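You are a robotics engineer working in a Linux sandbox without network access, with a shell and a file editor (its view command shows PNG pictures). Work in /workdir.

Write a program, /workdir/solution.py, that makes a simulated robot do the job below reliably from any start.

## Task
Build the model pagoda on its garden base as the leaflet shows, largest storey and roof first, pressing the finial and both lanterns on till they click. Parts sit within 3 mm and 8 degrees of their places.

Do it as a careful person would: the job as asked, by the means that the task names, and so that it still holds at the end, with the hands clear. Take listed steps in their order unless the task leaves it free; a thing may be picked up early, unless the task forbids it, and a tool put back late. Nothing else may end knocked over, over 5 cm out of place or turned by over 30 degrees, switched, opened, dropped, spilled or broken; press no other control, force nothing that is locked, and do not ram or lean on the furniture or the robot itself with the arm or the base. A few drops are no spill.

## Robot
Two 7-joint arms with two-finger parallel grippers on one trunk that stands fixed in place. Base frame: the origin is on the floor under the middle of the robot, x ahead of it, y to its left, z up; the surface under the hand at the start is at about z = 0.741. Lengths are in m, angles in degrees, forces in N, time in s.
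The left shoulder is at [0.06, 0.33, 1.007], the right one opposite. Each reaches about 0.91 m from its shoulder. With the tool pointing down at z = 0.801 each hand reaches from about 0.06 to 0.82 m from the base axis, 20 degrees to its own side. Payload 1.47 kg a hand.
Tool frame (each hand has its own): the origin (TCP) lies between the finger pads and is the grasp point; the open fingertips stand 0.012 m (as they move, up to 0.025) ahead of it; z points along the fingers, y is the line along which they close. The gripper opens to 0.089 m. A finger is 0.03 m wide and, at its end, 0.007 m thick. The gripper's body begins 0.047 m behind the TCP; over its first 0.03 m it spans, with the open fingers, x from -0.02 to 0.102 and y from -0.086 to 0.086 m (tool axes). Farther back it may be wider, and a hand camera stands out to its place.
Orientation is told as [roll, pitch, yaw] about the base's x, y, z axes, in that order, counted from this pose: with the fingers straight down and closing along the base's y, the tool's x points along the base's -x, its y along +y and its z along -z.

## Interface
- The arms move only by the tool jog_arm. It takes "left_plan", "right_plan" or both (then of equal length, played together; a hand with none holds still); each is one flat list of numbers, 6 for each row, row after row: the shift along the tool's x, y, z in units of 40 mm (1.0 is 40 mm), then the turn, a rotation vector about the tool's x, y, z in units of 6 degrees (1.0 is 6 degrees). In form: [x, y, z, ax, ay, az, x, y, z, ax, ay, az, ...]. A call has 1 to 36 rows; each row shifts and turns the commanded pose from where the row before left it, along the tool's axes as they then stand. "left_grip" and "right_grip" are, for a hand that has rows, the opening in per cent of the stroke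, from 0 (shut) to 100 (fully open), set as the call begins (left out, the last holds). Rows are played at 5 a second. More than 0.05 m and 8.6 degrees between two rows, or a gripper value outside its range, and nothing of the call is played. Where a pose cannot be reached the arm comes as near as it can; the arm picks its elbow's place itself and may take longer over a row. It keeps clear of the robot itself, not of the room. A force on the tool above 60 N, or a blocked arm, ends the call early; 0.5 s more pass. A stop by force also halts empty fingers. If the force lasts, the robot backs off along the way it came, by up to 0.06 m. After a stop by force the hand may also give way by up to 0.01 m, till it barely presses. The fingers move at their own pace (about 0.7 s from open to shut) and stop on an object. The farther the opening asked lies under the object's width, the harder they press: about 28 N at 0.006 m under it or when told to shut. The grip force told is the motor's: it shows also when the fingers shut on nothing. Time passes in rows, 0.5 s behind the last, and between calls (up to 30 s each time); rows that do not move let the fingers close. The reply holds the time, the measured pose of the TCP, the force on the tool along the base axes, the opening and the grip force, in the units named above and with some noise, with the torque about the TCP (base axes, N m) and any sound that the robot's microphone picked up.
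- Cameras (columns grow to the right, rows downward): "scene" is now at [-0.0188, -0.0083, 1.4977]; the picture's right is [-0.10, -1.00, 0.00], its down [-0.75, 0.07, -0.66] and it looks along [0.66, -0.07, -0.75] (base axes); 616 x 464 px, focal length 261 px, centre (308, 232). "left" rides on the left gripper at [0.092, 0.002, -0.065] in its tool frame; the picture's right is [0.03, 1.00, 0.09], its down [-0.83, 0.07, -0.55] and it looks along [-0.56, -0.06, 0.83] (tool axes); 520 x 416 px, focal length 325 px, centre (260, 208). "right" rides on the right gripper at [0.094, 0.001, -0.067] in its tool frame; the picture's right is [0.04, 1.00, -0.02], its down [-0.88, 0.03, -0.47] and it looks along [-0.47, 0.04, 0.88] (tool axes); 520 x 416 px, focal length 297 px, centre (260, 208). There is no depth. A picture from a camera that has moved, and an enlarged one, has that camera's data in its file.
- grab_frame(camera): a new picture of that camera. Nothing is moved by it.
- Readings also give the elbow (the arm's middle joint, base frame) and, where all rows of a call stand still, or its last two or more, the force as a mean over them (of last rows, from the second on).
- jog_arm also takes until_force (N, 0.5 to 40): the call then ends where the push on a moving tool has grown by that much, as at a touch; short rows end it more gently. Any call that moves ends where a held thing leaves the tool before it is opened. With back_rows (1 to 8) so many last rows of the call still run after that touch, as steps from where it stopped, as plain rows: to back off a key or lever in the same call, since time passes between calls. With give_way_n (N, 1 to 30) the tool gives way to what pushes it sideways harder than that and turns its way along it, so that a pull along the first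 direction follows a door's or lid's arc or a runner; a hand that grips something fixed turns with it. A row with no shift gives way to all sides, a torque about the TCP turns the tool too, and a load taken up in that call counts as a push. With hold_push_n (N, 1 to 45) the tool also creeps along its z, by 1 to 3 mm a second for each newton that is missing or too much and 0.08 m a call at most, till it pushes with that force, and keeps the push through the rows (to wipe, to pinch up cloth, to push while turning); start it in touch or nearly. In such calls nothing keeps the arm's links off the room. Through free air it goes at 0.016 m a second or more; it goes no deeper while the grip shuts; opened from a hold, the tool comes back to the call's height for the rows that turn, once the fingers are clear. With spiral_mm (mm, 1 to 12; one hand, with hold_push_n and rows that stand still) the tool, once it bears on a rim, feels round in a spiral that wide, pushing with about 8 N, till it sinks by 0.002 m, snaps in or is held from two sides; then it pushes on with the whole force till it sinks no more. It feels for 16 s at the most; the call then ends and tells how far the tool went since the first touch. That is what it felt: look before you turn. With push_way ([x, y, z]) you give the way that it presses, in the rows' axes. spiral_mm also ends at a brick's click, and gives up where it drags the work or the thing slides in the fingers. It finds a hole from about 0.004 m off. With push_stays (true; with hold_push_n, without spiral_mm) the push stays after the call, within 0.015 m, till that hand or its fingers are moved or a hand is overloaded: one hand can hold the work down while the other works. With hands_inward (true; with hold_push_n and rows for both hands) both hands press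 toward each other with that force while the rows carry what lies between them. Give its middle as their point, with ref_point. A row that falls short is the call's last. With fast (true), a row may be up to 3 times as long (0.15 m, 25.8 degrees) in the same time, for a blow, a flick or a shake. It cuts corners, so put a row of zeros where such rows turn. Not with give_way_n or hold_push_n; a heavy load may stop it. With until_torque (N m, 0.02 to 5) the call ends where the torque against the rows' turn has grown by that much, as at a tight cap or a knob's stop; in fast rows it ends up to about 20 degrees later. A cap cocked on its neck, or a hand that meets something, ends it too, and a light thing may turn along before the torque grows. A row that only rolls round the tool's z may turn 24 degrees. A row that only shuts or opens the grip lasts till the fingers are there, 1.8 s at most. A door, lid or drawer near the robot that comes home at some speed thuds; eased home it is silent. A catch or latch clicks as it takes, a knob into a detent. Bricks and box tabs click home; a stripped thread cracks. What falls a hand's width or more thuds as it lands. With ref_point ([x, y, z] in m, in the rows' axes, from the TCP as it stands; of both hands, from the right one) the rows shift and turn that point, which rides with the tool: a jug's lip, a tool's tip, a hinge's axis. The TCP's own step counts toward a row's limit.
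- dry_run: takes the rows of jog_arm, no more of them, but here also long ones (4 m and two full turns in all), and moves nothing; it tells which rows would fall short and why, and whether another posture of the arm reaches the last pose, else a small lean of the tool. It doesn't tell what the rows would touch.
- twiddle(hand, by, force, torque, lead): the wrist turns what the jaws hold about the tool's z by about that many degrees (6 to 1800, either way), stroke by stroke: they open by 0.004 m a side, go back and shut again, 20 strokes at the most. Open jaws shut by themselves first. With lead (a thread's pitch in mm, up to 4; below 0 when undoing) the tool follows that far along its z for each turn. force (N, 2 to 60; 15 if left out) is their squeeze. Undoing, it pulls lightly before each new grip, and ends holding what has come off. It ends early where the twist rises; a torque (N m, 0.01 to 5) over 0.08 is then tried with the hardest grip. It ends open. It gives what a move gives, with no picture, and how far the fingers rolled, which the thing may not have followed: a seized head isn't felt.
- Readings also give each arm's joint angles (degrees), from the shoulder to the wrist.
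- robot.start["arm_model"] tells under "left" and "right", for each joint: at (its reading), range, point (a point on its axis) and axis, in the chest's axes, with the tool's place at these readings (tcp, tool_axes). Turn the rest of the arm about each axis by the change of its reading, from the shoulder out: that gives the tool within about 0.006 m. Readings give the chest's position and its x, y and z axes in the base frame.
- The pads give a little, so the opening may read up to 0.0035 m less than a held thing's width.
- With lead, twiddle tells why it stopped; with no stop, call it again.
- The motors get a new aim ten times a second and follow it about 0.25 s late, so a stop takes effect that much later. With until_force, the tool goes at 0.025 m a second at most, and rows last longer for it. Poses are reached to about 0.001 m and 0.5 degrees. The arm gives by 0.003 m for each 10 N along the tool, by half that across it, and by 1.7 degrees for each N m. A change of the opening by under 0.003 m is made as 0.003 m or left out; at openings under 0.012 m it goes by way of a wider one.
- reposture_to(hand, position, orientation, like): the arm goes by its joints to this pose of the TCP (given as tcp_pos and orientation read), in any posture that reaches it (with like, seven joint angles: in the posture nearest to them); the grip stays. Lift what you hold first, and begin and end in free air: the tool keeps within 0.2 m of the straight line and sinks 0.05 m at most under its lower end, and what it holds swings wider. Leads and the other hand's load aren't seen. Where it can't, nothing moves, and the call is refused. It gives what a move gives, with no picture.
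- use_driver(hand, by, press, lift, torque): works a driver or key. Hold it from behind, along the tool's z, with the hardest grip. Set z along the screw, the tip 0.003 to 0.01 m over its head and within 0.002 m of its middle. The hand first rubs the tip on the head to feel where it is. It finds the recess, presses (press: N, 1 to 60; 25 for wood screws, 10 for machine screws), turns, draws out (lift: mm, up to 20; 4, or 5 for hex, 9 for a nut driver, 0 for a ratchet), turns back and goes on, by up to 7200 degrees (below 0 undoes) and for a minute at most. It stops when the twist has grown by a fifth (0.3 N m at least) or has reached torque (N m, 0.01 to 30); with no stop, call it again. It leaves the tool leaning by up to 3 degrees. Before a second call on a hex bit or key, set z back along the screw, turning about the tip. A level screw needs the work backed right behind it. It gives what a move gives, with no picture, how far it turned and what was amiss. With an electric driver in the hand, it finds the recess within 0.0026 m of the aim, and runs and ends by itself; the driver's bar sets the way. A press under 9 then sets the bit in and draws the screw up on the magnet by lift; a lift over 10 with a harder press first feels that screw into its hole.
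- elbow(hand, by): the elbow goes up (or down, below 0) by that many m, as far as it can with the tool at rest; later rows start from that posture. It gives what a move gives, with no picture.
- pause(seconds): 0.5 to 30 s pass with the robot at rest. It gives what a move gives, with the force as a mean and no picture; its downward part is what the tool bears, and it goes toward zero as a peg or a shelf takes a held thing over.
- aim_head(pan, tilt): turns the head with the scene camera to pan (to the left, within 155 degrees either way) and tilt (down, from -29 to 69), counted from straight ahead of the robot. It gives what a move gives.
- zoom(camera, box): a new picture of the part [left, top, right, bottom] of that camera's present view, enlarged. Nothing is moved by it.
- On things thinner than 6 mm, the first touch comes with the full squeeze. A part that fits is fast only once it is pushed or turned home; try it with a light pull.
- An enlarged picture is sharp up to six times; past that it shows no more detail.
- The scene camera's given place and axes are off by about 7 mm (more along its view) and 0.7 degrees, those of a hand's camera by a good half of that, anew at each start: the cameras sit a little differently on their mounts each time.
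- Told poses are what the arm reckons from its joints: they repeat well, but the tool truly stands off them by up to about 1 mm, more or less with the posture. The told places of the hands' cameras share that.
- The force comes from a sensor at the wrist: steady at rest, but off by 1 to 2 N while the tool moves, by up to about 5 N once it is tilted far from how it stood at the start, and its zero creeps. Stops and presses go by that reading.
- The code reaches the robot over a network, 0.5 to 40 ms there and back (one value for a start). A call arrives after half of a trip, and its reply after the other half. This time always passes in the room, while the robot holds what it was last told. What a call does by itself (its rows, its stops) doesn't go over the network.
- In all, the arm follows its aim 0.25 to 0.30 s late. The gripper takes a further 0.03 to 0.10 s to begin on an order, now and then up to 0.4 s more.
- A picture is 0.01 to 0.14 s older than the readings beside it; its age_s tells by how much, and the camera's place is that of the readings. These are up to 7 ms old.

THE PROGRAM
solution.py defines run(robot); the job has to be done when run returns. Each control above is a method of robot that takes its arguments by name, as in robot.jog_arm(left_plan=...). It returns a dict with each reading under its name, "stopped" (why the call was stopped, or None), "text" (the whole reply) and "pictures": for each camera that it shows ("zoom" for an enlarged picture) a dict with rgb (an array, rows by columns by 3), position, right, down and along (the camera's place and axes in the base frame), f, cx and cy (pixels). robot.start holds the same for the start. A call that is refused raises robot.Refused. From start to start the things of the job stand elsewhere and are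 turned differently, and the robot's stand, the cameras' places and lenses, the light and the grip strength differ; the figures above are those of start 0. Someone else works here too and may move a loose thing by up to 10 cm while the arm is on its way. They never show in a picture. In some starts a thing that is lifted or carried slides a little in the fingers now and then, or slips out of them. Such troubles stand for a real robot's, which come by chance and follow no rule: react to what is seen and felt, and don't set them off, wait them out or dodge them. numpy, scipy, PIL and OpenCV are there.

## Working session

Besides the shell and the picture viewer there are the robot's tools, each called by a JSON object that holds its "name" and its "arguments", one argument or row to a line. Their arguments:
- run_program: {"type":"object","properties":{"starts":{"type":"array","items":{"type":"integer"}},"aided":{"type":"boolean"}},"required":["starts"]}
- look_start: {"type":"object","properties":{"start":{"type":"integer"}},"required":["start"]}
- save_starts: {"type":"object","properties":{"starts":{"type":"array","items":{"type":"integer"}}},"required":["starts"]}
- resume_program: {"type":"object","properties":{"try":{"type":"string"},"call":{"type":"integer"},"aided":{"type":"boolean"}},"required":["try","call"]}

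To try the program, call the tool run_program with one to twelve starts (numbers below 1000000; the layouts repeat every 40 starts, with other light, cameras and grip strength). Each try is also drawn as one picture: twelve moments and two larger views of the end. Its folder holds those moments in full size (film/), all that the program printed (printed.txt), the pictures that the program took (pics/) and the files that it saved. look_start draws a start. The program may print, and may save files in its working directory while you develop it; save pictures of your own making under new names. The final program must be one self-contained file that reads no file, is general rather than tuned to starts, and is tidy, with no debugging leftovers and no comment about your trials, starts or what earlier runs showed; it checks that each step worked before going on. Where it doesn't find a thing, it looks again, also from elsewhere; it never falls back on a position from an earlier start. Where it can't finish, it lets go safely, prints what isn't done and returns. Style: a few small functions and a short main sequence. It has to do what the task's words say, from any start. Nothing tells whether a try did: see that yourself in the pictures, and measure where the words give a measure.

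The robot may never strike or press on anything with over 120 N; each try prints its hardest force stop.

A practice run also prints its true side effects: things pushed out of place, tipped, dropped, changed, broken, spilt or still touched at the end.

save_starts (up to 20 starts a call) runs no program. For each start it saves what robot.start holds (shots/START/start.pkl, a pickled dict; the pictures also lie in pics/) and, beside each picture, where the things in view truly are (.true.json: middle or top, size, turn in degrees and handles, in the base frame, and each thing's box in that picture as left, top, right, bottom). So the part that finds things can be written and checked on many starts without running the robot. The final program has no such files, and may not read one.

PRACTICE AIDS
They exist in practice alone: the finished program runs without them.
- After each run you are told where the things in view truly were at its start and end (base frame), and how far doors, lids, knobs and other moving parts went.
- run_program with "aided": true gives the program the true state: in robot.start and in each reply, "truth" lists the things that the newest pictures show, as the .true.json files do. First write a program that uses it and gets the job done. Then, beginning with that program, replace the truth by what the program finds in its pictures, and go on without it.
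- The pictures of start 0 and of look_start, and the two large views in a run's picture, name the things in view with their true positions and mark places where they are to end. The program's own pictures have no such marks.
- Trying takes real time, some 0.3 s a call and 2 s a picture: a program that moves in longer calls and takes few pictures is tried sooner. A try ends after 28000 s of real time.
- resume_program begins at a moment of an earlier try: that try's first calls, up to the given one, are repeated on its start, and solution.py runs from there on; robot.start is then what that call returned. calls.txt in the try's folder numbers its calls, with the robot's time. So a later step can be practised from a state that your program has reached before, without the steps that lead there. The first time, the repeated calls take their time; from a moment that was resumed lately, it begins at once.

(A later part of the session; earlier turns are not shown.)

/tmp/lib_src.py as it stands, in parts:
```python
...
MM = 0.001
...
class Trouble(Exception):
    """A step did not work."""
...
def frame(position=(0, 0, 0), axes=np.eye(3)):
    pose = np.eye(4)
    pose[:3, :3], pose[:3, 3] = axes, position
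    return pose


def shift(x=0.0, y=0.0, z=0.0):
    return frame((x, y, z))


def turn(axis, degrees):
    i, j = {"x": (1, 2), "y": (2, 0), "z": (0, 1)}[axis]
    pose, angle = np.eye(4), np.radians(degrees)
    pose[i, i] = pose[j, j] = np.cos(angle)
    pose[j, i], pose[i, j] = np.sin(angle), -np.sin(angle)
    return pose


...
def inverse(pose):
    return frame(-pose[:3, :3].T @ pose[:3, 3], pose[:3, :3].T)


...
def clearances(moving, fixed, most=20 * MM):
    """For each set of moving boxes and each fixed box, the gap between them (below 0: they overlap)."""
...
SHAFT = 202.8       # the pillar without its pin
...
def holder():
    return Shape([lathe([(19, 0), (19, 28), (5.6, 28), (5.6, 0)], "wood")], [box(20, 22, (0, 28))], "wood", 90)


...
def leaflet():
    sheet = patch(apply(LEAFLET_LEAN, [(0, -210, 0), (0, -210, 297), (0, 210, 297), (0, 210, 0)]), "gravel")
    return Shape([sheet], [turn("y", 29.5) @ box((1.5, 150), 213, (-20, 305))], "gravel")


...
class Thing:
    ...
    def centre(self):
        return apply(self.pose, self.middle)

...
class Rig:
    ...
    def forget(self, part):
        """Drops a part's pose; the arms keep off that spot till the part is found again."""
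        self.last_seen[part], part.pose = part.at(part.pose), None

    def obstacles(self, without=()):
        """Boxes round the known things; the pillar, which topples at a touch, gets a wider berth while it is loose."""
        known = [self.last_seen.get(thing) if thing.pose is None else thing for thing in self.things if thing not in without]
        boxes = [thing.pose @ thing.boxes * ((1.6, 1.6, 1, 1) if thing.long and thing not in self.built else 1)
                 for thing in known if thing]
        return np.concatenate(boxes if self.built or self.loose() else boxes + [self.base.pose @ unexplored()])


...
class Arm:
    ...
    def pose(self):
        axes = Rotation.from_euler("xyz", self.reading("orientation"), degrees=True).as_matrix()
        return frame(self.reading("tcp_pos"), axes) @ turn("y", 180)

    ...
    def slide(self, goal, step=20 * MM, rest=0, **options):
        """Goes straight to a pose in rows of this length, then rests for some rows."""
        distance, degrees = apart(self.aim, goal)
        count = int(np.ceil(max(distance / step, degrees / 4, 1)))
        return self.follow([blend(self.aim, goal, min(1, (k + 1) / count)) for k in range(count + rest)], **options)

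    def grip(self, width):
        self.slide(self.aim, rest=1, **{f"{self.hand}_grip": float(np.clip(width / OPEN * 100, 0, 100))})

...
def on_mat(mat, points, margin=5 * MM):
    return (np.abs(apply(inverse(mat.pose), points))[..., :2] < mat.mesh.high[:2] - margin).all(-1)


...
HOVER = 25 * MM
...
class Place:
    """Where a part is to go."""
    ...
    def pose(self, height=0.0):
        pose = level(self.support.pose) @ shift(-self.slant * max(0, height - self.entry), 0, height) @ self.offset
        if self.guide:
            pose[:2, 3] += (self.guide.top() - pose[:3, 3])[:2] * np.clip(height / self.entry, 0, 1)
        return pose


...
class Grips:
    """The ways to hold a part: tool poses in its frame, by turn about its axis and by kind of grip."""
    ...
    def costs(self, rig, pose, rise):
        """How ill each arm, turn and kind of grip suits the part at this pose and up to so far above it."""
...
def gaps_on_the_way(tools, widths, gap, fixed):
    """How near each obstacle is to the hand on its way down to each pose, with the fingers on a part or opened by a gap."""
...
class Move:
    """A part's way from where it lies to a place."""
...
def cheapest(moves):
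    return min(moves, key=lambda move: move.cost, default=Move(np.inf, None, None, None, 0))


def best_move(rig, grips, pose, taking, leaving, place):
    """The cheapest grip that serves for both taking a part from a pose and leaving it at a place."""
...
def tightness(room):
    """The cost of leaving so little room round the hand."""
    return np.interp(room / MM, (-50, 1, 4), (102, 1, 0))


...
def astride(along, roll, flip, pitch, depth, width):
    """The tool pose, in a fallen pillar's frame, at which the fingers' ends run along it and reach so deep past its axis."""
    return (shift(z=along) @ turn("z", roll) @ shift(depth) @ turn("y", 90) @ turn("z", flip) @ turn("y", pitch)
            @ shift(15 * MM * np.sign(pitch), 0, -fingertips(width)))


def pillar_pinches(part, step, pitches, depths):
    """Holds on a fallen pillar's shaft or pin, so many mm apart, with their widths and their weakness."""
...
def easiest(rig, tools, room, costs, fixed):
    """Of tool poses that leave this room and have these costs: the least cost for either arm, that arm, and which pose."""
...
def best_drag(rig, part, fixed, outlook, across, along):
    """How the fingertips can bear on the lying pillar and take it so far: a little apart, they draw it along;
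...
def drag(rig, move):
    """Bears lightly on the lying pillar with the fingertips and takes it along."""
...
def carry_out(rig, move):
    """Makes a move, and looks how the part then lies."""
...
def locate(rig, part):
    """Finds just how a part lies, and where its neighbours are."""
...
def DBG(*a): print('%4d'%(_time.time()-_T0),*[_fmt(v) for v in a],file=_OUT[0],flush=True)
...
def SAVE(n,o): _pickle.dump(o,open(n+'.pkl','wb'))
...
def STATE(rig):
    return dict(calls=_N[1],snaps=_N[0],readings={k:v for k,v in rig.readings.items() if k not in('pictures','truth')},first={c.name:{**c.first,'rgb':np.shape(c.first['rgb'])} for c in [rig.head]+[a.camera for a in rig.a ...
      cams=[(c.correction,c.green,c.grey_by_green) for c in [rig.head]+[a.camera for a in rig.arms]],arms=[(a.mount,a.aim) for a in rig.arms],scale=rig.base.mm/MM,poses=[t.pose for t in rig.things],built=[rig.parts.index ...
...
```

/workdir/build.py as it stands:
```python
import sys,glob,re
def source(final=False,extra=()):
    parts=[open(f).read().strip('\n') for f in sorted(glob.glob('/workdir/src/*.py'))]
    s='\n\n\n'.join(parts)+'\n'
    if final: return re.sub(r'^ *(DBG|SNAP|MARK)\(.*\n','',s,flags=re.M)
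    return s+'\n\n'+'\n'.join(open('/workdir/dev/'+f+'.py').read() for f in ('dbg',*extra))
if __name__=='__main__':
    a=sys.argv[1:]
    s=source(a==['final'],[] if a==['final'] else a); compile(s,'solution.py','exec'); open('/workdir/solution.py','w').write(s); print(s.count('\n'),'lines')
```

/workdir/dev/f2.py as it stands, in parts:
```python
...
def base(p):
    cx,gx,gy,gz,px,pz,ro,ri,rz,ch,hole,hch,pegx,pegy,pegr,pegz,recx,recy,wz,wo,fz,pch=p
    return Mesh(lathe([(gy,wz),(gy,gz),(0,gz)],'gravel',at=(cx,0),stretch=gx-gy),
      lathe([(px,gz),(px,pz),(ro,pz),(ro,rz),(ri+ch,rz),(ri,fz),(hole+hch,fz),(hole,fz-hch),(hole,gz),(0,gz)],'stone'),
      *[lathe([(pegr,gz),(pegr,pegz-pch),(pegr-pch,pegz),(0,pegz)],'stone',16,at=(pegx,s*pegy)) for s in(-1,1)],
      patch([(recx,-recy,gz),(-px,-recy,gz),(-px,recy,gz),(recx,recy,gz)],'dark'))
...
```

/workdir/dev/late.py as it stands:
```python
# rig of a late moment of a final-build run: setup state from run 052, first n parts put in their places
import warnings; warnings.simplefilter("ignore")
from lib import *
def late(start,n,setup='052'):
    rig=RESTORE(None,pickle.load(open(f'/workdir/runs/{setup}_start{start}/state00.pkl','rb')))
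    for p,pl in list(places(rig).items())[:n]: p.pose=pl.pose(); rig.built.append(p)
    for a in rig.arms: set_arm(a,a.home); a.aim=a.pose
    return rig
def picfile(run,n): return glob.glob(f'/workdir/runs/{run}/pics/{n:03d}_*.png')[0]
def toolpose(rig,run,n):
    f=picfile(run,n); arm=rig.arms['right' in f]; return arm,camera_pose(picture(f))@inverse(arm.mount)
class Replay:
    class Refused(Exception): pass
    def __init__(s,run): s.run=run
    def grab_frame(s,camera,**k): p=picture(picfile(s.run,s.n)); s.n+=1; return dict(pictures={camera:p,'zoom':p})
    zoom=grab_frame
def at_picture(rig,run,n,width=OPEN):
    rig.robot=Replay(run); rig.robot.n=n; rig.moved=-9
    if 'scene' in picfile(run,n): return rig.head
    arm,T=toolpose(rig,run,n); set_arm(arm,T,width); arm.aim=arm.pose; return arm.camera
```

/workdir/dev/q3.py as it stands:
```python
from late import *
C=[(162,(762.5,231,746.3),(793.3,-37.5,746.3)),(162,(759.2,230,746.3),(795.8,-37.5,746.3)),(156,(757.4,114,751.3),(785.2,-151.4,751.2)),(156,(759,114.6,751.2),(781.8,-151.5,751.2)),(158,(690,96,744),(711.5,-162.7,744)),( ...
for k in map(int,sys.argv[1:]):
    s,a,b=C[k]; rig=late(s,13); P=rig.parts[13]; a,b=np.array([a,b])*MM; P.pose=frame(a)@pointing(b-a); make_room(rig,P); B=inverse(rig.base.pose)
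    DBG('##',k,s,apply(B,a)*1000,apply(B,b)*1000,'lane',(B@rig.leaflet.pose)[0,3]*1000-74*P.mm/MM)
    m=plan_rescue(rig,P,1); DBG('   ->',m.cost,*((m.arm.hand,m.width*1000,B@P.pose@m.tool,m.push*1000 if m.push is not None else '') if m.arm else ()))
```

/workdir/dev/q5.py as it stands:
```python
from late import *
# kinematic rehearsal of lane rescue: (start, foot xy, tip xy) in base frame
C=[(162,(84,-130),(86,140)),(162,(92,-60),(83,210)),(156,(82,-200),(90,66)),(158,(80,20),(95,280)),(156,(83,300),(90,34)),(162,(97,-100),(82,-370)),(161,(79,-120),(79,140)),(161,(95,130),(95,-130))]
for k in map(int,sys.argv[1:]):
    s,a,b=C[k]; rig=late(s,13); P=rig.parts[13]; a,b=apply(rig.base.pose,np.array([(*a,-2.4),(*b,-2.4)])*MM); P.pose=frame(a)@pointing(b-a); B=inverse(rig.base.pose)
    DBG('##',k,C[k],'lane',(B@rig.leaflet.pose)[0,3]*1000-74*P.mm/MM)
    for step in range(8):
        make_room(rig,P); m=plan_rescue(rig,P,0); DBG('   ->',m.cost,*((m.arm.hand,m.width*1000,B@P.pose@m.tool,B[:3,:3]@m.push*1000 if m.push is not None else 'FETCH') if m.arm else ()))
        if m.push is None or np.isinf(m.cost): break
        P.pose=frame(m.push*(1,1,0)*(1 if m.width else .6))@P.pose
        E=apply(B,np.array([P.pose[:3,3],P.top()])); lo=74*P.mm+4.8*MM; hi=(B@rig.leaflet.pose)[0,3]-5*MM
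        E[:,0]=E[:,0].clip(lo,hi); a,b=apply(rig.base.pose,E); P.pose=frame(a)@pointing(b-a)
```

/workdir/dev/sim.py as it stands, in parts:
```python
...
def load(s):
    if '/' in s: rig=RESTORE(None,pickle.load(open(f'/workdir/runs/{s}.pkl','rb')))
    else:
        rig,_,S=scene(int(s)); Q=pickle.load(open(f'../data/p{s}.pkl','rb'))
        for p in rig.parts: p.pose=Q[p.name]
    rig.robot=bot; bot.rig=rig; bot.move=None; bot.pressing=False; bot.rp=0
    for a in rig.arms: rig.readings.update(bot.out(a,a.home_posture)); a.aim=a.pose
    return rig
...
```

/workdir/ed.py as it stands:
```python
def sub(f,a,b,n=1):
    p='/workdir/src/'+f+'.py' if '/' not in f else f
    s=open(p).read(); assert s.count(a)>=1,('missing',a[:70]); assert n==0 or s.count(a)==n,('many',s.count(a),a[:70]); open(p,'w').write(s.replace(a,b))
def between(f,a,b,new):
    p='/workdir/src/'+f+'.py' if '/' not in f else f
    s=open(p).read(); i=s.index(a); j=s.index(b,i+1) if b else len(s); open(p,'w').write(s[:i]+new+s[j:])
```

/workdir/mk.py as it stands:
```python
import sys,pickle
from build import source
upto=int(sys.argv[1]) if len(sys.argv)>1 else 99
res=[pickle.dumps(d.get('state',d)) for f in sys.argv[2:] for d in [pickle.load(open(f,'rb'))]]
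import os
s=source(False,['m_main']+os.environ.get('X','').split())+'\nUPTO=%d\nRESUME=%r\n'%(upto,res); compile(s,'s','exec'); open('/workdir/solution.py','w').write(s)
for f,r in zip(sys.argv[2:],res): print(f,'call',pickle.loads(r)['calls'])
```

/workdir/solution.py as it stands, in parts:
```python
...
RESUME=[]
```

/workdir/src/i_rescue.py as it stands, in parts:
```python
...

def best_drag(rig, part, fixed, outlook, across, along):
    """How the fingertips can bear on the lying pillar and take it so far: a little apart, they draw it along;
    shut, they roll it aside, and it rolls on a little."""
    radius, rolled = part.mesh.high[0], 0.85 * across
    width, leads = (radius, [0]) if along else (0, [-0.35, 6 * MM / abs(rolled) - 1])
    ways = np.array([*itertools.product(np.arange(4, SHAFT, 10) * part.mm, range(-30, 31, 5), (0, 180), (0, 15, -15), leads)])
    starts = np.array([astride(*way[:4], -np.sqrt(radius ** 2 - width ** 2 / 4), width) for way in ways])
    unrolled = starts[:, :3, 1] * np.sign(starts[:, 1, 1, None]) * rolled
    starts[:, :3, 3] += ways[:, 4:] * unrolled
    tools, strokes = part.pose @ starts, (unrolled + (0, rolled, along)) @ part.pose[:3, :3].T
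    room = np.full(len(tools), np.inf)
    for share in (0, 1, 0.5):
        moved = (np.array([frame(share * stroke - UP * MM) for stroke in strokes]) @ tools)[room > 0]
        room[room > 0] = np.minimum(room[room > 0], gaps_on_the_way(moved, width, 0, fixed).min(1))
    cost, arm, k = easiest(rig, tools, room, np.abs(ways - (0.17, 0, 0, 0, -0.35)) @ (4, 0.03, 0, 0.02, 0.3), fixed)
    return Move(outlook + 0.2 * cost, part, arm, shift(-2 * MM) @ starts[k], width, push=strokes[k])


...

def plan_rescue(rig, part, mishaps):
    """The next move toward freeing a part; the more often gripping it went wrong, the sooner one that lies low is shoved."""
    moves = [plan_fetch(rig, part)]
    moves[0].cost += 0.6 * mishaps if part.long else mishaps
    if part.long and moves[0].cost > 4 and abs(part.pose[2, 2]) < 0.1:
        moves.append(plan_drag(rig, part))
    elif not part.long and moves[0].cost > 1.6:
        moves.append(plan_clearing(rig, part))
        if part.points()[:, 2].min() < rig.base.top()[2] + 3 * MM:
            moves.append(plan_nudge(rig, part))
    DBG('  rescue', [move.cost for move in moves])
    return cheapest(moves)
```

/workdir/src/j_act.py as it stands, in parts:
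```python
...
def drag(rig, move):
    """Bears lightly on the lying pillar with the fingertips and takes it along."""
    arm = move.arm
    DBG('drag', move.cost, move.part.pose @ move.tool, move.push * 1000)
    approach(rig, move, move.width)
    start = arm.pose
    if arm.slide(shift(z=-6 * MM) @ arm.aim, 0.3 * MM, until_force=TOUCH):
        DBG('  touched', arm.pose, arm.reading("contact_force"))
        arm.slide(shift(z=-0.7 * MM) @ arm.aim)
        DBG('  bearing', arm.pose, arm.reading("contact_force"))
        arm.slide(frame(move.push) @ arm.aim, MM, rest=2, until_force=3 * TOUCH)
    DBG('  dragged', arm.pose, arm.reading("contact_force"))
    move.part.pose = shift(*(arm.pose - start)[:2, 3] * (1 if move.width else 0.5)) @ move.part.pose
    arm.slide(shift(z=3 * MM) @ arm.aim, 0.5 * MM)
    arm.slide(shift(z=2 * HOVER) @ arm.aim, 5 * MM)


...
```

```bash
cd /workdir && cat > /tmp/e.py <<'EOF'
from ed import *
between('i_rescue','def best_drag','def plan_rescue','''def best_drag(rig, part, fixed, outlook, across, along, width):
    """How the fingertips, so far apart, can bear on the lying pillar and roll it aside or draw it along."""
    depth, play = -np.sqrt(part.mesh.high[0] ** 2 - width ** 2 / 4), 5.5 * MM - abs(across) / 2
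    ways = np.array([*itertools.product(np.arange(4, SHAFT, 10) * part.mm, range(-30, 31, 5), (0, 180), (0, 15, -15),
                                        [0] if width else [-play, 0, play])])
    starts = np.array([astride(*way[:4], depth, width) for way in ways])
    sideways = starts[:, :3, 1] * np.sign(starts[:, 1, 1, None])
    starts[:, :3, 3] += sideways * (ways[:, 4:] - across / 2)
    tools, strokes = part.pose @ starts, (sideways * across + (0, across, along)) @ part.pose[:3, :3].T
    room = np.full(len(tools), np.inf)
    for share in (0, 1, 0.5):
        moved = (np.array([frame(share * stroke) for stroke in strokes]) @ tools)[room > 0]
        room[room > 0] = np.minimum(room[room > 0], gaps_on_the_way(moved, width, 0, fixed).min(1) - 0.3 * MM)
    cost, arm, k = easiest(rig, tools, room, np.abs(ways - (0.17, 0, 0, 0, 0)) @ (4, 0.03, 0, 0.02, 200), fixed)
    return Move(outlook + 0.2 * cost, part, arm, shift(-2 * MM) @ starts[k], width, push=strokes[k])


def plan_drag(rig, part):
    """How to roll the lying pillar to where it can be held; where the gap is too narrow for that,
    how to draw it along toward the open desk beyond the holder."""
    fixed, (pinches, widths, weakness) = rig.obstacles([part]), pillar_pinches(part, 14, (0, 15, -15), [1.5 * MM])

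    def hold_cost(across):
        room = gaps_on_the_way(part.pose @ shift(y=across) @ pinches, widths, MM, fixed).min(1)
        return (tightness(room) + weakness).min() + 0.3 * bool(across) + 20 * abs(across)

    cost, across = min((hold_cost(across), across) for across in np.array([-14, -10, -7, -4, -2, 0, 2, 4, 7, 10, 14]) * MM)
    ways = [(1.5 + cost + MM / most, np.clip(0.85 * across, -most, most), 0, 0)
            for most in (2 * MM, 4 * MM, 7 * MM) if across and cost < 3.3]
    along = 0.12 * np.sign(part.pose[:3, 2] @ (rig.holder.pose - rig.base.pose)[:3, 3])
    ahead = clearances(np.array([part.pose @ shift(z=along) @ part.boxes]), rig.obstacles([part, rig.desk, rig.mat, rig.leaflet]))
    if ahead.min() > 0 and on_mat(rig.mat, part.centre(), -0.04):
        ways += [(5.5, 0, along, part.mesh.high[0]), (6, 0, along, 0)]
    DBG('  drag plan', cost, across * 1000, ahead.min() * 1000)
    return cheapest(best_drag(rig, part, fixed, *way) for way in ways)


''')
sub('j_act','''    move.part.pose = shift(*(arm.pose - start)[:2, 3] * (1 if move.width else 0.5)) @ move.part.pose
''','''    stroke = (arm.pose - start)[:3, 3] @ part.pose[:3, :3]
    part.pose = part.pose @ frame(stroke * (0, 0.5, 1))
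''')
sub('j_act','''    arm = move.arm
    DBG('drag\'''','''    arm, part = move.arm, move.part
    DBG('drag\'''')
EOF
PYTHONPATH=. python3 /tmp/e.py; sed -i 's/(1 if m.width else .6)/(1 if np.linalg.norm(m.push)>.05 else .6)/' dev/q5.py
cd dev; (timeout 550 python3 q5.py 0 1 5 6 > /tmp/a.txt 2>&1 &  timeout 550 python3 q5.py 3 4 2 > /tmp/b.txt 2>&1; wait); cat /tmp/a.txt /tmp/b.txt | grep -v -e rescue | cut -c1-170 | awk '/drag plan/{printf "%s %s |",$4,$5;next}{print}'
```

```text
   0 ## 0 [162 [84 -130] [86 140]] lane 25.677
5.843 -7.000 |   9    -> 6.651 right 0 <78.3 -107.4 31.7 y-85.2 t155.2> [-0.89 -120.00 -0.00]
5.643 -7.000 |  19    -> 6.528 right 0 <78.8 -184.4 28.8 y89.6 t160.0> [-0.89 -120.00 -0.00]
2.457 -4.000 |  37    -> 4.636 right 0 <78.0 -201.9 28.2 y89.6 t165.0> [6.68 -0.05 0.88]
2.074 0.000 |  47    -> 6.359 right 0 <80.0 -191.7 27.7 y89.6 t165.0> [-0.89 -120.00 -0.00]
1.369 0.000 |  57    -> 4.148 right 9.837 <80.6 -455.1 20.9 y-90.4 t168.0> FETCH
  57 ## 1 [162 [92 -60] [83 210]] lane 25.677
7.199 -2.000 |  65    -> inf left 9.837 <91.7 -49.8 21.4 y-88.1 t180.0> FETCH
  65 ## 5 [162 [97 -100] [82 -370]] lane 25.677
2.482 7.000 |  77    -> 4.515 right 0 <79.6 -226.3 26.9 y86.8 t165.0> [11.68 -0.65 1.54]
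2.019 0.000 |  86    -> 5.160 right 4.919 <84.0 -350.2 23.6 y-88.4 t160.9> FETCH
  86 ## 6 [161 [79 -120] [79 140]] lane 31.920
2.585 -10.000 |  98    -> 4.610 right 0 <75.5 -116.1 28.5 y90.0 t180.0> [14.00 -0.00 -0.00]
 102    -> 2.869 right 9.386 <84.2 -94.3 23.5 y91.9 t163.5> FETCH
   0 ## 3 [158 [80 20] [95 280]] lane 30.682
4.984 10.000 |   7    -> 6.518 left 0 <83.9 182.9 31.5 y-93.3 t165.0> [-6.91 -119.80 -0.00]
2.627 -10.000 |  21    -> 4.681 right 0 <71.7 -95.6 28.0 y87.7 t175.0> [13.96 -0.56 0.62]
  25    -> 3.876 right 9.439 <84.8 -82.2 23.6 y88.8 t164.5> FETCH
  26 ## 4 [156 [83 300] [90 34]] lane 26.749
6.826 -4.000 |  33    -> 6.449 left 0 <78.4 263.6 31.2 y-85.8 t162.0> [3.16 -119.96 -0.00]
7.071 -7.000 |  41    -> inf left 9.716 <86.4 169.9 21.4 y91.5 t180.0> FETCH
  41 ## 2 [156 [82 -200] [90 66]] lane 26.749
3.441 -4.000 |  50    -> 6.119 right 4.808 <79.9 -185.8 28.2 y88.3 t175.0> [-3.61 -119.95 -0.00]
2.326 -2.000 |  62    -> 4.303 right 0 <79.7 -184.3 28.4 y88.6 t175.0> [3.39 -0.09 0.15]
  66    -> 3.318 right 4.858 <84.4 -89.2 23.3 y90.4 t163.5> FETCH
```

```bash
cd /workdir/dev; (timeout 550 python3 q3.py 0 1 2 > /tmp/a.txt 2>&1 &  timeout 550 python3 q3.py 3 4 6 > /tmp/b.txt 2>&1; wait); cat /tmp/a.txt /tmp/b.txt | grep -v rescue| cut -c1-170
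```

```text
   0 ## 0 162 [90.53 120.71 -2.22] [91.89 -149.55 -2.24] lane 25.677
   6   drag plan 2.372 -2.000 20.000
  11    -> 4.625 left 0 <77.8 108.3 29.3 y83.8 t151.1> [-3.22 -0.37 -0.72]
  11 ## 1 162 [87.14 120.07 -2.22] [94.38 -149.82 -2.24] lane 25.677
  17   drag plan 2.401 -4.000 20.000
  22    -> 4.603 left 0 <82.9 105.6 28.6 y-88.5 t175.0> [-6.72 -0.92 -0.30]
  22 ## 2 156 [83.92 110.19 -2.20] [101.29 -156.10 -2.32] lane 28.314
  28   drag plan 2.481 -10.000 20.000
  32    -> 4.864 left 0 <81.1 87.5 31.6 y-87.6 t164.2> [-7.94 -0.83 -0.35]
   0 ## 3 156 [85.54 110.72 -2.30] [97.89 -156.07 -2.32] lane 26.749
   5   drag plan 2.425 -7.000 20.000
  10    -> 4.833 left 0 <82.3 88.2 31.5 y-88.7 t164.2> [-7.96 -0.68 -0.35]
  10 ## 4 158 [92.67 85.75 -2.39] [97.18 -173.80 -2.46] lane 30.682
  16   drag plan 2.240 -10.000 20.000
  21    -> 4.148 right 0 <90.9 -96.8 31.3 y-85.0 t158.9> [-13.71 -1.14 -1.81]
  21 ## 6 162 [84.42 121.88 -2.22] [85.89 -148.39 -2.24] lane 25.677
  27   drag plan 2.408 4.000 18.359
  32    -> 4.624 left 0 <76.5 107.5 28.3 y-89.7 t175.0> [6.74 0.78 0.30]
```

```bash
cd /workdir && cat > /tmp/e.py <<'EOF'
from ed import *
sub('i_rescue','''        ways += [(5.5, 0, along, part.mesh.high[0]), (6, 0, along, 0)]
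''','''        ways += [(5.5, 0, along / parts, width) for parts in (1, 2, 4) for width in (part.mesh.high[0], 0)]
''')
sub('i_rescue','''    ways = [(1.5 + cost + MM / most, np.clip(0.85 * across, -most, most), 0, 0)
            for most in (2 * MM, 4 * MM, 7 * MM) if across and cost < 3.3]
''','''    ways = [(2 + cost, np.clip(0.85 * across, -most, most), 0, 0) for most in (7 * MM, 4 * MM, 2 * MM) if across and cost < 3.3]
''')
sub('i_rescue','''    return cheapest(best_drag(rig, part, fixed, *way) for way in ways)
''','''    return next((move for way in ways if np.isfinite((move := best_drag(rig, part, fixed, *way)).cost)), cheapest([]))
''')
EOF
PYTHONPATH=. python3 /tmp/e.py
cd dev; (timeout 550 python3 q5.py 1 > /tmp/a.txt 2>&1 &  timeout 550 python3 q5.py 4 > /tmp/b.txt 2>&1; wait); cat /tmp/a.txt /tmp/b.txt | grep -v -e rescue | cut -c1-170 | awk '/drag plan/{printf "%s %s |",$4,$5;next}{print}'
```

```text
   0 ## 1 [162 [92 -60] [83 210]] lane 25.677
7.199 -2.000 |   8    -> 6.032 left 0 <80.1 130.3 31.7 y-88.1 t165.0> [2.00 -59.97 -0.00]
5.525 4.000 |  15    -> 6.117 right 4.868 <82.4 -97.9 29.5 y-82.9 t155.2> [4.00 -119.93 0.00]
4.379 4.000 |  21    -> 5.933 right 4.868 <81.9 -105.1 29.5 y-83.2 t155.2> [3.34 -119.95 0.00]
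2.370 4.000 |  28    -> 4.650 right 0 <88.8 -243.1 28.1 y90.9 t165.0> [-6.68 -0.10 -0.88]
1.991 0.000 |  34    -> 5.814 right 4.868 <83.4 -253.5 27.4 y90.9 t165.0> [1.86 -119.99 0.00]
1.252 0.000 |  41    -> 4.970 right 9.837 <88.4 -453.2 23.8 y87.7 t160.9> FETCH
   0 ## 4 [156 [83 300] [90 34]] lane 26.749
6.826 -4.000 |   6    -> 5.953 left 0 <78.4 263.6 31.2 y-85.8 t162.0> [3.16 -119.96 -0.00]
7.071 -7.000 |  14    -> 5.993 left 0 <75.8 157.4 29.7 y86.3 t155.2> [1.58 -59.98 -0.00]
2.477 -4.000 |  20    -> 5.140 left 0 <83.2 115.9 28.3 y-88.5 t175.0> [-6.78 -0.18 -0.30]
  24    -> 3.097 right 4.858 <86.4 -102.7 23.3 y93.4 t163.5> FETCH
```

```bash
cd /workdir && python3 - <<'EOF'
import pickle
for s in (156,158,161,162): print(s,pickle.load(open(f'runs/052_start{s}/state00.pkl','rb'))['poses'][3][:2,3].round(3))
EOF
cat > dev/q6.py <<'EOF'
_SC={(.675,-.001):156,(.604,.004):158,(.61,.023):161,(.686,.101):162}
def SC(rig): return _SC[min(_SC,key=lambda p:np.linalg.norm(rig.base.pose[:2,3]-p))]
def LAY(rig,P,flip,y,dx,skew):
    lane=(inverse(rig.base.pose)@rig.leaflet.pose)[0,3]-74*P.mm; mid=74*P.mm+lane/2; DBG('lane',lane*1000)
    locate(rig,P); grips=Grips(P); taking=grips.costs(rig,P.pose,2*HOVER); moves=[]
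    for z,dy in ((.02,0),(.03,0),(.03,-.03),(.05,-.05),(.07,-.08)):
        if np.isinf(cheapest(moves).cost):
            target=rig.base.pose@shift(mid+dx,y+dy,z)@turn('z',flip+skew)@turn('y',90)@frame(-P.middle); place=Place(rig.mat,inverse(rig.mat.pose)@target)
            moves.append(best_move(rig,grips,P.pose,taking,grips.costs(rig,target,HOVER),place)); DBG('lay',z,moves[-1].cost)
    carry_out(rig,cheapest(moves)); P.pose=shift(z=-.02)@P.pose; rig.forget(P)
_mount2=mount; _DONE=set()
def mount(rig,part,mishaps):
    k=rig.parts.index(part); s=SC(rig)
    if k==13 and 'lay' not in _DONE and not RESUME:
        _DONE.add('lay'); SAVE('state13a',STATE(rig)); DBG('===== 13 lay')
        LAY(rig,part,*{156:(-90,-.04,.004,2),158:(-90,-.06,0,0),161:(90,-.24,-.002,0),162:(90,-.23,0,0)}[s])
        if s in(162,161):
            for width in (0,part.mesh.high[0]):
                locate(rig,part); m=best_drag(rig,part,rig.obstacles([part]),0,0,.06,width); DBG('TEST drag',width,m.cost)
                if np.isfinite(m.cost): drag(rig,m)
        locate(rig,part); SAVE('state13b',STATE(rig))
        raise Trouble('forced')
    return _mount2(rig,part,mishaps)
_lineup=line_up
def line_up(rig,move):
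    k=rig.parts.index(move.part); s=SC(rig)
    if (s,k) in((156,10),(161,8)) and 'roof' not in _DONE and not RESUME:
        _DONE.add('roof'); arm=move.arm; arm.slide(shift(*{156:(-.01,.034),161:(-.038,.006)}[s],-.015)@arm.pose,4*MM)
        w=arm.width; DBG('TROUBLE forced drop',arm.load.pose); arm.grip(w+14*MM); arm.slide(shift(z=.03)@arm.pose); arm.grip(max(0,w-7*MM))
    return _lineup(rig,move)
EOF
X=q6 python3 mk.py 99
```

```text
156 [0.678 0.001]
158 [0.603 0.004]
161 [0.617 0.023]
162 [0.686 0.101]
```

{"name": "run_program", "arguments": {
  "starts": [156,158,161,162],
  "aided": true
}}

```text
start 156: the program ran to its end; ended at 1997 s after 1593 calls; force stops 0; side effects: none; picture: runs/054_start156/film.png
truly, at the start (base frame, m): pagoda storey middle [0.607, -0.364, 0.773], turned -18.0 degrees; pagoda roof middle [0.688, 0.259, 0.764], turned 93.0 degrees; pagoda storey middle [0.564, -0.212, 0.77], turned -45.0 degrees; pagoda roof middle [0.558, 0.322, 0.764], turned 5.0 degrees; pagoda storey middle [0.556, -0.118, 0.77], turned 167.0 degrees; pagoda roof middle [0.694, 0.136, 0.764], turned -97.0 degrees; pagoda storey middle [0.564, -0.285, 0.77], turned -64.0 degrees; pagoda roof middle [0.567, 0.179, 0.764], turned 158.0 degrees; pagoda storey middle [0.618, -0.125, 0.77], turned -75.0 degrees; pagoda roof middle [0.695, 0.419, 0.764], turned -127.0 degrees; heart pillar middle [0.716, -0.417, 0.888], turned -59.0 degrees; spire block middle [0.646, -0.186, 0.76], turned 73.0 degrees; ringed spire middle [0.767, -0.405, 0.773], turned -1.0 degrees; stone stair middle [0.702, -0.104, 0.761], turned 14.0 degrees; spire finial middle [0.681, -0.358, 0.76], turned 29.0 degrees; stone lantern middle [0.741, -0.212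, 0.763], turned 85.0 degrees
truly, at the end (base frame, m): pagoda roof middle [0.679, 0.0, 0.822], turned 92.0 degrees; pagoda roof middle [0.679, 0.0, 0.86], turned 3.0 degrees; pagoda roof middle [0.679, 0.0, 0.898], turned -87.0 degrees; pagoda storey middle [0.679, -0.001, 0.915], turned -87.0 degrees; pagoda roof middle [0.68, 0.0, 0.936], turned 93.0 degrees; pagoda storey middle [0.68, -0.001, 0.953], turned -87.0 degrees; pagoda roof middle [0.68, -0.001, 0.973], turned -177.0 degrees; spire block middle [0.68, -0.001, 0.981], turned -177.0 degrees; ringed spire middle [0.68, 0.0, 1.006], turned 15.0 degrees; spire finial middle [0.68, -0.001, 1.04], turned -155.0 degrees; stone lantern middle [0.594, 0.046, 0.787], turned -175.0 degrees; washers drawer middle [0.662, -0.705, 1.09], slid to 0.0 (shut 0.0, open 0.095); cells drawer middle [0.662, -0.705, 1.149], slid to 0.0 (shut 0.0, open 0.095); spares drawer middle [0.662, -0.705, 1.031], slid to 0.0 (shut 0.0, open 0.095)
truly, parts that move: right pencil drawer slides from 0 (shut) to 300 (open) mm: 0 at the start, 0 to 0 on the way, 0 at the end; left pencil drawer slides from 0 (shut) to 300 (open) mm: 0 at the start, 0 to 0 on the way, 0 at the end; calculator clear button slides from 0 (shut) to 2 (open) mm: -0 at the start, -0 to -0 on the way, -0 at the end; calculator plus button slides from 0 (shut) to 2 (open) mm: -0 at the start, -0 to -0 on the way, -0 at the end; calculator equals button slides from 0 (shut) to 2 (open) mm: -0 at the start, -0 to -0 on the way, -0 at the end; top desk drawer slides from 0 (shut) to 364 (open) mm: 0 at the start, 0 to 0 on the way, 0 at the end; calculator zero button slides from 0 (shut) to 2 (open) mm: -0 at the start, -0 to -0 on the way, -0 at the end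; washers drawer slides from 0 (shut) to 95 (open) mm: 0 at the start, 0 to 0 on the way, 0 at the end

start 158: the program ran to its end; ended at 1673 s after 1467 calls; force stops 0; side effects: none; picture: runs/054_start158/film.png
truly, at the start (base frame, m): pagoda storey middle [0.499, -0.217, 0.766], turned 30.0 degrees; pagoda roof middle [0.489, 0.313, 0.757], turned 94.0 degrees; pagoda storey middle [0.498, -0.121, 0.762], turned 90.0 degrees; pagoda roof middle [0.487, 0.19, 0.757], turned -84.0 degrees; pagoda storey middle [0.569, -0.363, 0.762], turned -150.0 degrees; pagoda roof middle [0.606, 0.243, 0.757], turned -165.0 degrees; pagoda storey middle [0.487, -0.286, 0.762], turned 1.0 degrees; pagoda roof middle [0.611, 0.142, 0.757], turned 114.0 degrees; pagoda storey middle [0.566, -0.136, 0.762], turned -29.0 degrees; pagoda roof middle [0.63, 0.406, 0.757], turned -48.0 degrees; heart pillar middle [0.664, -0.376, 0.877], turned -34.0 degrees; spire block middle [0.59, -0.177, 0.752], turned -29.0 degrees; ringed spire middle [0.429, -0.1, 0.746], turned -83.0 degrees; stone stair middle [0.64, -0.105, 0.753], turned 51.0 degrees; spire finial middle [0.628, -0.398, 0.753], turned -118.0 degrees; stone lantern middle [0.637, -0.205, 0.765], turned -34.0 degrees
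truly, at the end (base frame, m): pagoda roof middle [0.612, 0.001, 0.813], turned 97.0 degrees; pagoda roof middle [0.612, 0.001, 0.85], turned -80.0 degrees; pagoda roof middle [0.612, 0.001, 0.887], turned -173.0 degrees; pagoda storey middle [0.567, -0.137, 0.762], turned -29.0 degrees; spire block middle [0.59, -0.178, 0.752], turned -29.0 degrees; ringed spire middle [0.429, -0.1, 0.746], turned -83.0 degrees; stone lantern middle [0.537, -0.056, 0.778], turned -19.0 degrees; stone lantern middle [0.526, 0.038, 0.778], turned -119.0 degrees
truly, parts that move: wind-up radio crank turns from 0 (shut) to 360 (open) degrees: -0 at the start, -0 to -0 on the way, -0 at the end; calculator clear button slides from 0 (shut) to 2 (open) mm: -0 at the start, -0 to -0 on the way, -0 at the end; calculator plus button slides from 0 (shut) to 2 (open) mm: -0 at the start, -0 to -0 on the way, -0 at the end; calculator zero button slides from 0 (shut) to 2 (open) mm: -0 at the start, -0 to -0 on the way, -0 at the end; calculator one button slides from 0 (shut) to 2 (open) mm: -0 at the start, -0 to -0 on the way, -0 at the end; calculator equals button slides from 0 (shut) to 2 (open) mm: -0 at the start, -0 to -0 on the way, -0 at the end; wind-up radio mode switch slides from 0 (shut) to 16 (open) mm: 0 at the start, 0 to 0 on the way, 0 at the end

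start 161: the program ran to its end; ended at 2308 s after 1747 calls; force stops 0; side effects: none; picture: runs/054_start161/film.png
truly, at the start (base frame, m): pagoda storey middle [0.537, -0.189, 0.76], turned -14.0 degrees; pagoda roof middle [0.605, 0.286, 0.751], turned -174.0 degrees; pagoda storey middle [0.51, -0.099, 0.757], turned 17.0 degrees; pagoda roof middle [0.488, 0.304, 0.751], turned -179.0 degrees; pagoda storey middle [0.534, -0.346, 0.757], turned 62.0 degrees; pagoda roof middle [0.615, 0.159, 0.751], turned 89.0 degrees; pagoda storey middle [0.546, -0.257, 0.757], turned -166.0 degrees; pagoda roof middle [0.463, 0.193, 0.751], turned 41.0 degrees; pagoda storey middle [0.581, -0.087, 0.757], turned 9.0 degrees; pagoda roof middle [0.647, 0.469, 0.748], turned 26.0 degrees; heart pillar middle [0.686, -0.352, 0.87], turned 159.0 degrees; spire block middle [0.612, -0.172, 0.747], turned 149.0 degrees; ringed spire middle [0.659, -0.275, 0.76], turned 29.0 degrees; stone stair middle [0.683, -0.121, 0.748], turned -169.0 degrees; spire finial middle [0.688, -0.415, 0.74], turned -112.0 degrees; stone lantern middle [0.662, -0.21, 0.76], turned -36.0 degrees
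truly, at the end (base frame, m): pagoda roof middle [0.618, 0.023, 0.807], turned -174.0 degrees; pagoda roof middle [0.619, 0.024, 0.844], turned -174.0 degrees; pagoda roof middle [0.619, 0.024, 0.88], turned 5.0 degrees; pagoda roof middle [0.619, 0.025, 0.916], turned 95.0 degrees; pagoda roof middle [0.619, 0.025, 0.953], turned -174.0 degrees; heart pillar middle [0.619, 0.024, 0.884], turned 169.0 degrees; spire block middle [0.619, 0.025, 0.96], turned -175.0 degrees; ringed spire middle [0.619, 0.025, 0.984], turned 60.0 degrees; spire finial middle [0.619, 0.025, 1.017], turned -156.0 degrees; stone lantern middle [0.543, -0.031, 0.773], turned -9.0 degrees
truly, parts that move: right pencil drawer slides from 0 (shut) to 300 (open) mm: 0 at the start, 0 to 0 on the way, 0 at the end; calculator equals button slides from 0 (shut) to 2 (open) mm: -0 at the start, -0 to -0 on the way, -0 at the end; left pencil drawer slides from 0 (shut) to 300 (open) mm: 37.5 at the start, 37.5 to 37.5 on the way, 37.5 at the end; calculator plus button slides from 0 (shut) to 2 (open) mm: -0 at the start, -0 to -0 on the way, -0 at the end; cells drawer slides from 0 (shut) to 95 (open) mm: 0 at the start, 0 to 0 on the way, 0 at the end; wind-up radio crank turns from 0 (shut) to 360 (open) degrees: -0 at the start, -0 to -0 on the way, -0 at the end; spares drawer slides from 0 (shut) to 95 (open) mm: 0 at the start, 0 to 0 on the way, 0 at the end; washers drawer slides from 0 (shut) to 95 (open) mm: 0 at the start, 0 to 0 on the way, 0 at the end

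start 162: the program ran to its end; ended at 1898 s after 1492 calls; force stops 0; side effects: none; picture: runs/054_start162/film.png
truly, at the start (base frame, m): pagoda storey middle [0.591, -0.101, 0.769], turned -170.0 degrees; pagoda roof middle [0.661, 0.378, 0.759], turned 97.0 degrees; pagoda storey middle [0.6, -0.268, 0.765], turned -175.0 degrees; pagoda roof middle [0.526, 0.426, 0.759], turned 146.0 degrees; pagoda storey middle [0.601, -0.016, 0.765], turned 8.0 degrees; pagoda roof middle [0.685, 0.245, 0.759], turned -86.0 degrees; pagoda storey middle [0.619, -0.191, 0.765], turned -75.0 degrees; pagoda roof middle [0.552, 0.282, 0.759], turned 11.0 degrees; pagoda storey middle [0.678, -0.029, 0.765], turned 161.0 degrees; pagoda roof middle [0.683, 0.533, 0.759], turned 86.0 degrees; heart pillar middle [0.766, -0.291, 0.884], turned -29.0 degrees; spire block middle [0.656, -0.108, 0.755], turned -131.0 degrees; ringed spire middle [0.763, -0.23, 0.769], turned -52.0 degrees; stone stair middle [0.675, -0.167, 0.756], turned -26.0 degrees; stone lantern middle [0.76, -0.111, 0.759], turned 158.0 degrees; green craft board middle [0.645, 0.097, 0.76], turned -84.0 degrees
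truly, at the end (base frame, m): pagoda roof middle [0.686, 0.101, 0.818], turned 96.0 degrees; pagoda roof middle [0.685, 0.101, 0.856], turned 96.0 degrees; pagoda roof middle [0.686, 0.101, 0.894], turned -84.0 degrees; pagoda storey middle [0.686, 0.1, 0.912], turned 6.0 degrees; pagoda roof middle [0.686, 0.1, 0.933], turned 6.0 degrees; pagoda storey middle [0.686, 0.1, 0.95], turned -174.0 degrees; pagoda roof middle [0.686, 0.1, 0.971], turned -84.0 degrees; spire block middle [0.686, 0.1, 0.978], turned -83.0 degrees; ringed spire middle [0.687, 0.1, 1.004], turned -60.0 degrees; spire finial middle [0.686, 0.101, 1.038], turned 90.0 degrees; stone lantern middle [0.598, 0.141, 0.782], turned -168.0 degrees; stone lantern middle [0.608, 0.043, 0.782], turned 101.0 degrees; washers drawer middle [0.718, -0.604, 1.084], slid to 0.0 (shut 0.0, open 0.095); cells drawer middle [0.718, -0.604, 1.143], slid to 0.0 (shut 0.0, open 0.095); spares drawer middle [0.718, -0.604, 1.025], slid to 0.0 (shut 0.0, open 0.095)
truly, parts that move: washers drawer slides from 0 (shut) to 95 (open) mm: 0 at the start, 0 to 0 on the way, 0 at the end; cells drawer slides from 0 (shut) to 95 (open) mm: 0 at the start, 0 to 0 on the way, 0 at the end; spares drawer slides from 0 (shut) to 95 (open) mm: 0 at the start, 0 to 0 on the way, 0 at the end; calculator plus button slides from 0 (shut) to 2 (open) mm: -0 at the start, -0 to -0 on the way, -0 at the end; calculator minus button slides from 0 (shut) to 2 (open) mm: -0 at the start, -0 to -0 on the way, -0 at the end; calculator equals button slides from 0 (shut) to 2 (open) mm: -0 at the start, -0 to -0 on the way, -0 at the end; calculator zero button slides from 0 (shut) to 2 (open) mm: -0 at the start, -0 to -0 on the way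, -0 at the end; wind-up radio crank turns from 0 (shut) to 360 (open) degrees: -0 at the start, -0 to -0 on the way, -0 at the end
```

```bash
cd /workdir; for s in 156 161 162 158; do echo "#### $s"; grep -e TROUBLE -e mishap -e TEST -e 'drag ' -e 'inspect pillar' -e ENDED -e VERDICT -e done -e Traceback -e 'move pillar' -e nudge runs/054_start$s/dbg.txt | cut -c1-170 | head -40; done
```

```text
#### 156
1330 mishap the left arm was stopped while carrying the roof 3: stopped in row 4 (left hand): the held thing left the tool; the commanded pose is now the measured one 36.
1332 TROUBLE the left arm was stopped while carrying the roof 3: stopped in row 4 (left hand): the held thing left the tool; the commanded pose is now the measured one 
1603 TROUBLE forced drop <669.3 36.1 940.1 y92.2 t0.1>
1608 mishap the fingers do not hold the roof 4 as they should 31.300 <669.3 36.4 969.4 y92.2 t0.2>
1610 TROUBLE the fingers do not hold the roof 4 as they should 
1956 inspect pillar 0.512 <716.1 -416.4 753.9 y-41.8 t0.2> [716.64 -416.90 1021.21]
1958 move pillar right 1.658 tool <-15.8 -9.1 249.9 y30.0 t100.0> to <762.0 97.7 773.3 y-151.7 t90.0>
2107 inspect pillar 0.481 <762.0 94.8 750.8 y95.2 t90.0> [786.18 -171.45 750.75]
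2107 TROUBLE forced 
2126 inspect pillar 0.493 <762.0 95.5 751.0 y-84.8 t90.0> [786.12 -170.73 751.25]
2146   drag plan 2.372 -7.000 20.000
2147 drag 4.706 <770.8 -92.7 784.3 y-79.6 t155.2> [-11.49 -1.04 -2.04]
2204 inspect pillar 0.500 <755.3 93.3 751.1 y-85.0 t90.0> [778.53 -173.08 751.26]
2211 move pillar right 3.582 tool <-26.5 -5.6 246.5 y12.0 t120.0> to <668.7 386.4 758.1 y-117.8 t90.0>
2295 inspect pillar 0.500 <667.2 386.1 759.4 y62.5 t90.0> [543.60 149.02 759.32]
2298 move pillar left 2.703 tool <-21.6 0.0 246.7 y0.0 t90.0> to <678.0 0.7 766.9 y-27.8 t0.0>
2487 mishap the right arm was stopped while carrying the spire block: stopped in row 4 (right hand): the held thing left the tool; the commanded pose is now the measured 
2489 TROUBLE the right arm was stopped while carrying the spire block: stopped in row 4 (right hand): the held thing left the tool; the commanded pose is now the measured
2568 mishap the right arm was stopped while carrying the spire block: stopped in row 5 (right hand): the held thing left the tool; the commanded pose is now the measured 
2571 TROUBLE the right arm was stopped while carrying the spire block: stopped in row 5 (right hand): the held thing left the tool; the commanded pose is now the measured
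2985 VERDICT [1.02 -0.74 0.24 0.00 0.76] worst [1.12 1.00 0.86 1.00 1.00] unseen [3]
2987 done 1997.000 calls 1593 built 17
#### 161
 400 mishap the right arm was stopped while carrying the left lantern: stopped in row 18 (right hand): the held thing left the tool; the commanded pose is now the measure
 402 TROUBLE the right arm was stopped while carrying the left lantern: stopped in row 18 (right hand): the held thing left the tool; the commanded pose is now the measur
 970 mishap the stair is no longer where it was 42.500 <680.9 -118.7 741.4 y-79.2 t0.3>
 970 TROUBLE the stair is no longer where it was 
1709 TROUBLE forced drop <579.4 29.2 885.6 y4.9 t0.1>
1713 mishap the fingers do not hold the roof 3 as they should 34.300 <579.6 28.8 915.4 y4.9 t0.1>
1716 TROUBLE the fingers do not hold the roof 3 as they should 
2328 inspect pillar 0.476 <685.6 -351.4 740.9 y6.3 t0.1> [685.86 -351.33 998.83]
2331 move pillar right 1.741 tool <-16.3 0.0 240.8 y0.0 t100.0> to <736.7 -336.5 761.3 y171.9 t90.0>
2483 inspect pillar 0.487 <740.9 -334.5 739.9 y-84.7 t90.1> [717.17 -77.70 739.59]
2486 TEST drag 0 0.087
2486 drag 0.087 <722.8 -165.4 770.4 y95.3 t175.0> [-5.53 59.74 -0.07]
2551 inspect pillar 0.493 <740.7 -327.4 739.6 y-84.7 t90.4> [716.70 -70.58 737.94]
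2553 TEST drag 0.005 0.091
2553 drag 0.091 <721.5 -148.4 768.9 y95.3 t175.0> [-5.58 59.74 -0.38]
2621 inspect pillar 0.492 <744.3 -307.2 739.8 y-83.3 t90.1> [714.33 -51.00 739.41]
2621 TROUBLE forced 
2649 inspect pillar 0.495 <743.5 -307.7 739.8 y-83.4 t90.5> [713.71 -51.48 737.58]
2671   drag plan 2.233 7.000 20.000
2673 move pillar right 4.077 tool <-26.4 3.2 223.1 y173.0 t75.0> to <460.3 392.6 746.0 y35.0 t90.0>
2722 mishap the right arm was stopped while carrying the pillar: stopped in row 28 (right hand): the held thing left the tool; the commanded pose is now the measured one 
2725 TROUBLE the right arm was stopped while carrying the pillar: stopped in row 28 (right hand): the held thing left the tool; the commanded pose is now the measured one
2747 inspect pillar 0.501 <455.6 385.5 746.4 y132.0 t90.1> [628.26 193.91 746.06]
2762 move pillar left 3.016 tool <-21.6 0.0 238.0 y0.0 t90.0> to <618.7 23.4 754.5 y-24.9 t0.0>
2803 mishap the fingers do not hold the pillar as they should 0.000 <618.8 26.0 983.9 y-25.0 t0.2>
2806 TROUBLE the fingers do not hold the pillar as they should 
2822 inspect pillar 0.101 <614.6 27.0 755.4 y-40.4 t1.4> [619.54 22.78 1013.19]
2928 inspect pillar 0.499 <610.6 160.3 748.5 y111.1 t89.9> [517.83 400.92 748.97]
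2941 move pillar left 2.499 tool <-20.6 0.0 238.0 y0.0 t90.0> to <620.6 25.0 754.5 y-21.9 t0.0>
3480 VERDICT [0.28 0.57 -0.56 0.00 0.00] worst [1.00 1.58 1.12 1.00 0.86] unseen [3]
3482 done 2308.500 calls 1747 built 17
#### 162
 945 mishap the fingers do not hold the roof 1 as they should 46.400 <660.5 377.1 770.9 y7.4 t0.2>
 948 TROUBLE the fingers do not hold the roof 1 as they should 
1603 mishap the fingers do not hold the storey 5 as they should 24.800 <677.8 -29.8 779.3 y70.5 t0.1>
1606 TROUBLE the fingers do not hold the storey 5 as they should 
1847 inspect pillar 0.474 <766.2 -291.4 749.2 y63.2 t0.1> [766.40 -291.01 1019.45]
1850 move pillar right 2.453 tool <7.3 12.6 245.4 y60.0 t90.0> to <813.4 -252.2 768.7 y-173.8 t90.0>
2002 inspect pillar 0.471 <818.9 -250.6 747.0 y94.5 t89.9> [797.88 18.86 747.36]
2004 TEST drag 0 0.243
2004 drag 0.243 <801.5 -155.4 776.5 y94.5 t160.0> [-4.68 59.82 0.08]
2067 inspect pillar 0.478 <821.5 -231.3 745.8 y95.7 t90.0> [794.77 37.65 746.03]
2068 TEST drag 0.005 0.294
2068 drag 0.294 <800.9 -146.9 774.0 y95.7 t155.0> [-5.93 59.71 0.05]
2082 TROUBLE the fingers met something on their way to the pillar 
2100 inspect pillar 0.476 <821.5 -231.2 745.6 y95.7 t89.9> [794.78 37.78 745.93]
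2121   drag plan 2.544 7.000 20.000
2123 drag 4.929 <796.9 -66.9 779.0 y-79.1 t155.1> [-11.48 -1.14 -2.04]
2173 inspect pillar 0.479 <815.6 -232.7 746.6 y95.6 t89.8> [789.08 36.30 747.52]
2181   drag plan 1.606 0.000 20.000
2182 move pillar right 4.417 tool <-25.0 9.1 233.4 y-20.0 t75.0> to <748.1 -45.9 753.6 y-23.8 t90.0>
2272 inspect pillar 0.516 <744.2 -47.2 754.9 y67.1 t90.4> [639.04 -296.14 753.09]
2274 move pillar right 3.279 tool <-21.6 0.0 249.4 y0.0 t90.0> to <685.7 101.2 762.5 y36.2 t0.0>
2794 VERDICT [0.32 -0.25 -0.27 0.00 -0.23] worst [1.00 0.93 1.38 0.00 1.00] unseen [3]
2797 done 1898.300 calls 1492 built 17
#### 158
 991 mishap the storey 2 is not to be seen under the roof 2 46.300 <603.6 4.0 851.1 y4.1 t0.1>
1010 TROUBLE the storey 2 is not to be seen under the roof 2 
1269 mishap the roof 2 does not go in 46.300 <607.2 4.0 853.9 y7.7 t0.4>
1290 TROUBLE the roof 2 does not go in 
1571 mishap the storey 3 is not to be seen under the roof 3 41.500 <602.6 5.8 888.1 y7.6 t0.1>
1590 TROUBLE the storey 3 is not to be seen under the roof 3 
1725 mishap the right arm was stopped while carrying the storey 4: stopped in row 10 (right hand): the held thing left the tool; the commanded pose is now the measured on
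1728 TROUBLE the right arm was stopped while carrying the storey 4: stopped in row 10 (right hand): the held thing left the tool; the commanded pose is now the measured o
1886 mishap the left arm was stopped while carrying the roof 4: stopped in row 9 (left hand): the held thing left the tool; the commanded pose is now the measured one 30.
1889 TROUBLE the left arm was stopped while carrying the roof 4: stopped in row 9 (left hand): the held thing left the tool; the commanded pose is now the measured one 
1993 mishap the left arm was stopped while carrying the roof 4: stopped in row 6 (left hand): the held thing left the tool; the commanded pose is now the measured one 21.
1996 TROUBLE the left arm was stopped while carrying the roof 4: stopped in row 6 (left hand): the held thing left the tool; the commanded pose is now the measured one 
2045 TROUBLE the right lantern is no longer in its place 
2123 TROUBLE the right lantern does not click 
2207 TROUBLE the right lantern does not click 
2404 TROUBLE the right lantern does not click 
2491 TROUBLE the right lantern does not click 
2578 TROUBLE the right lantern does not click 
2666 TROUBLE the right lantern does not click 
2666 ENDED the right lantern does not click
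2670 VERDICT [1.54 0.27 0.03 0.00 0.46] worst [0.81 0.85 1.00 0.00 3.00] unseen [10 12 14 15 16]
2673 done 1672.700 calls 1467 built 9
```

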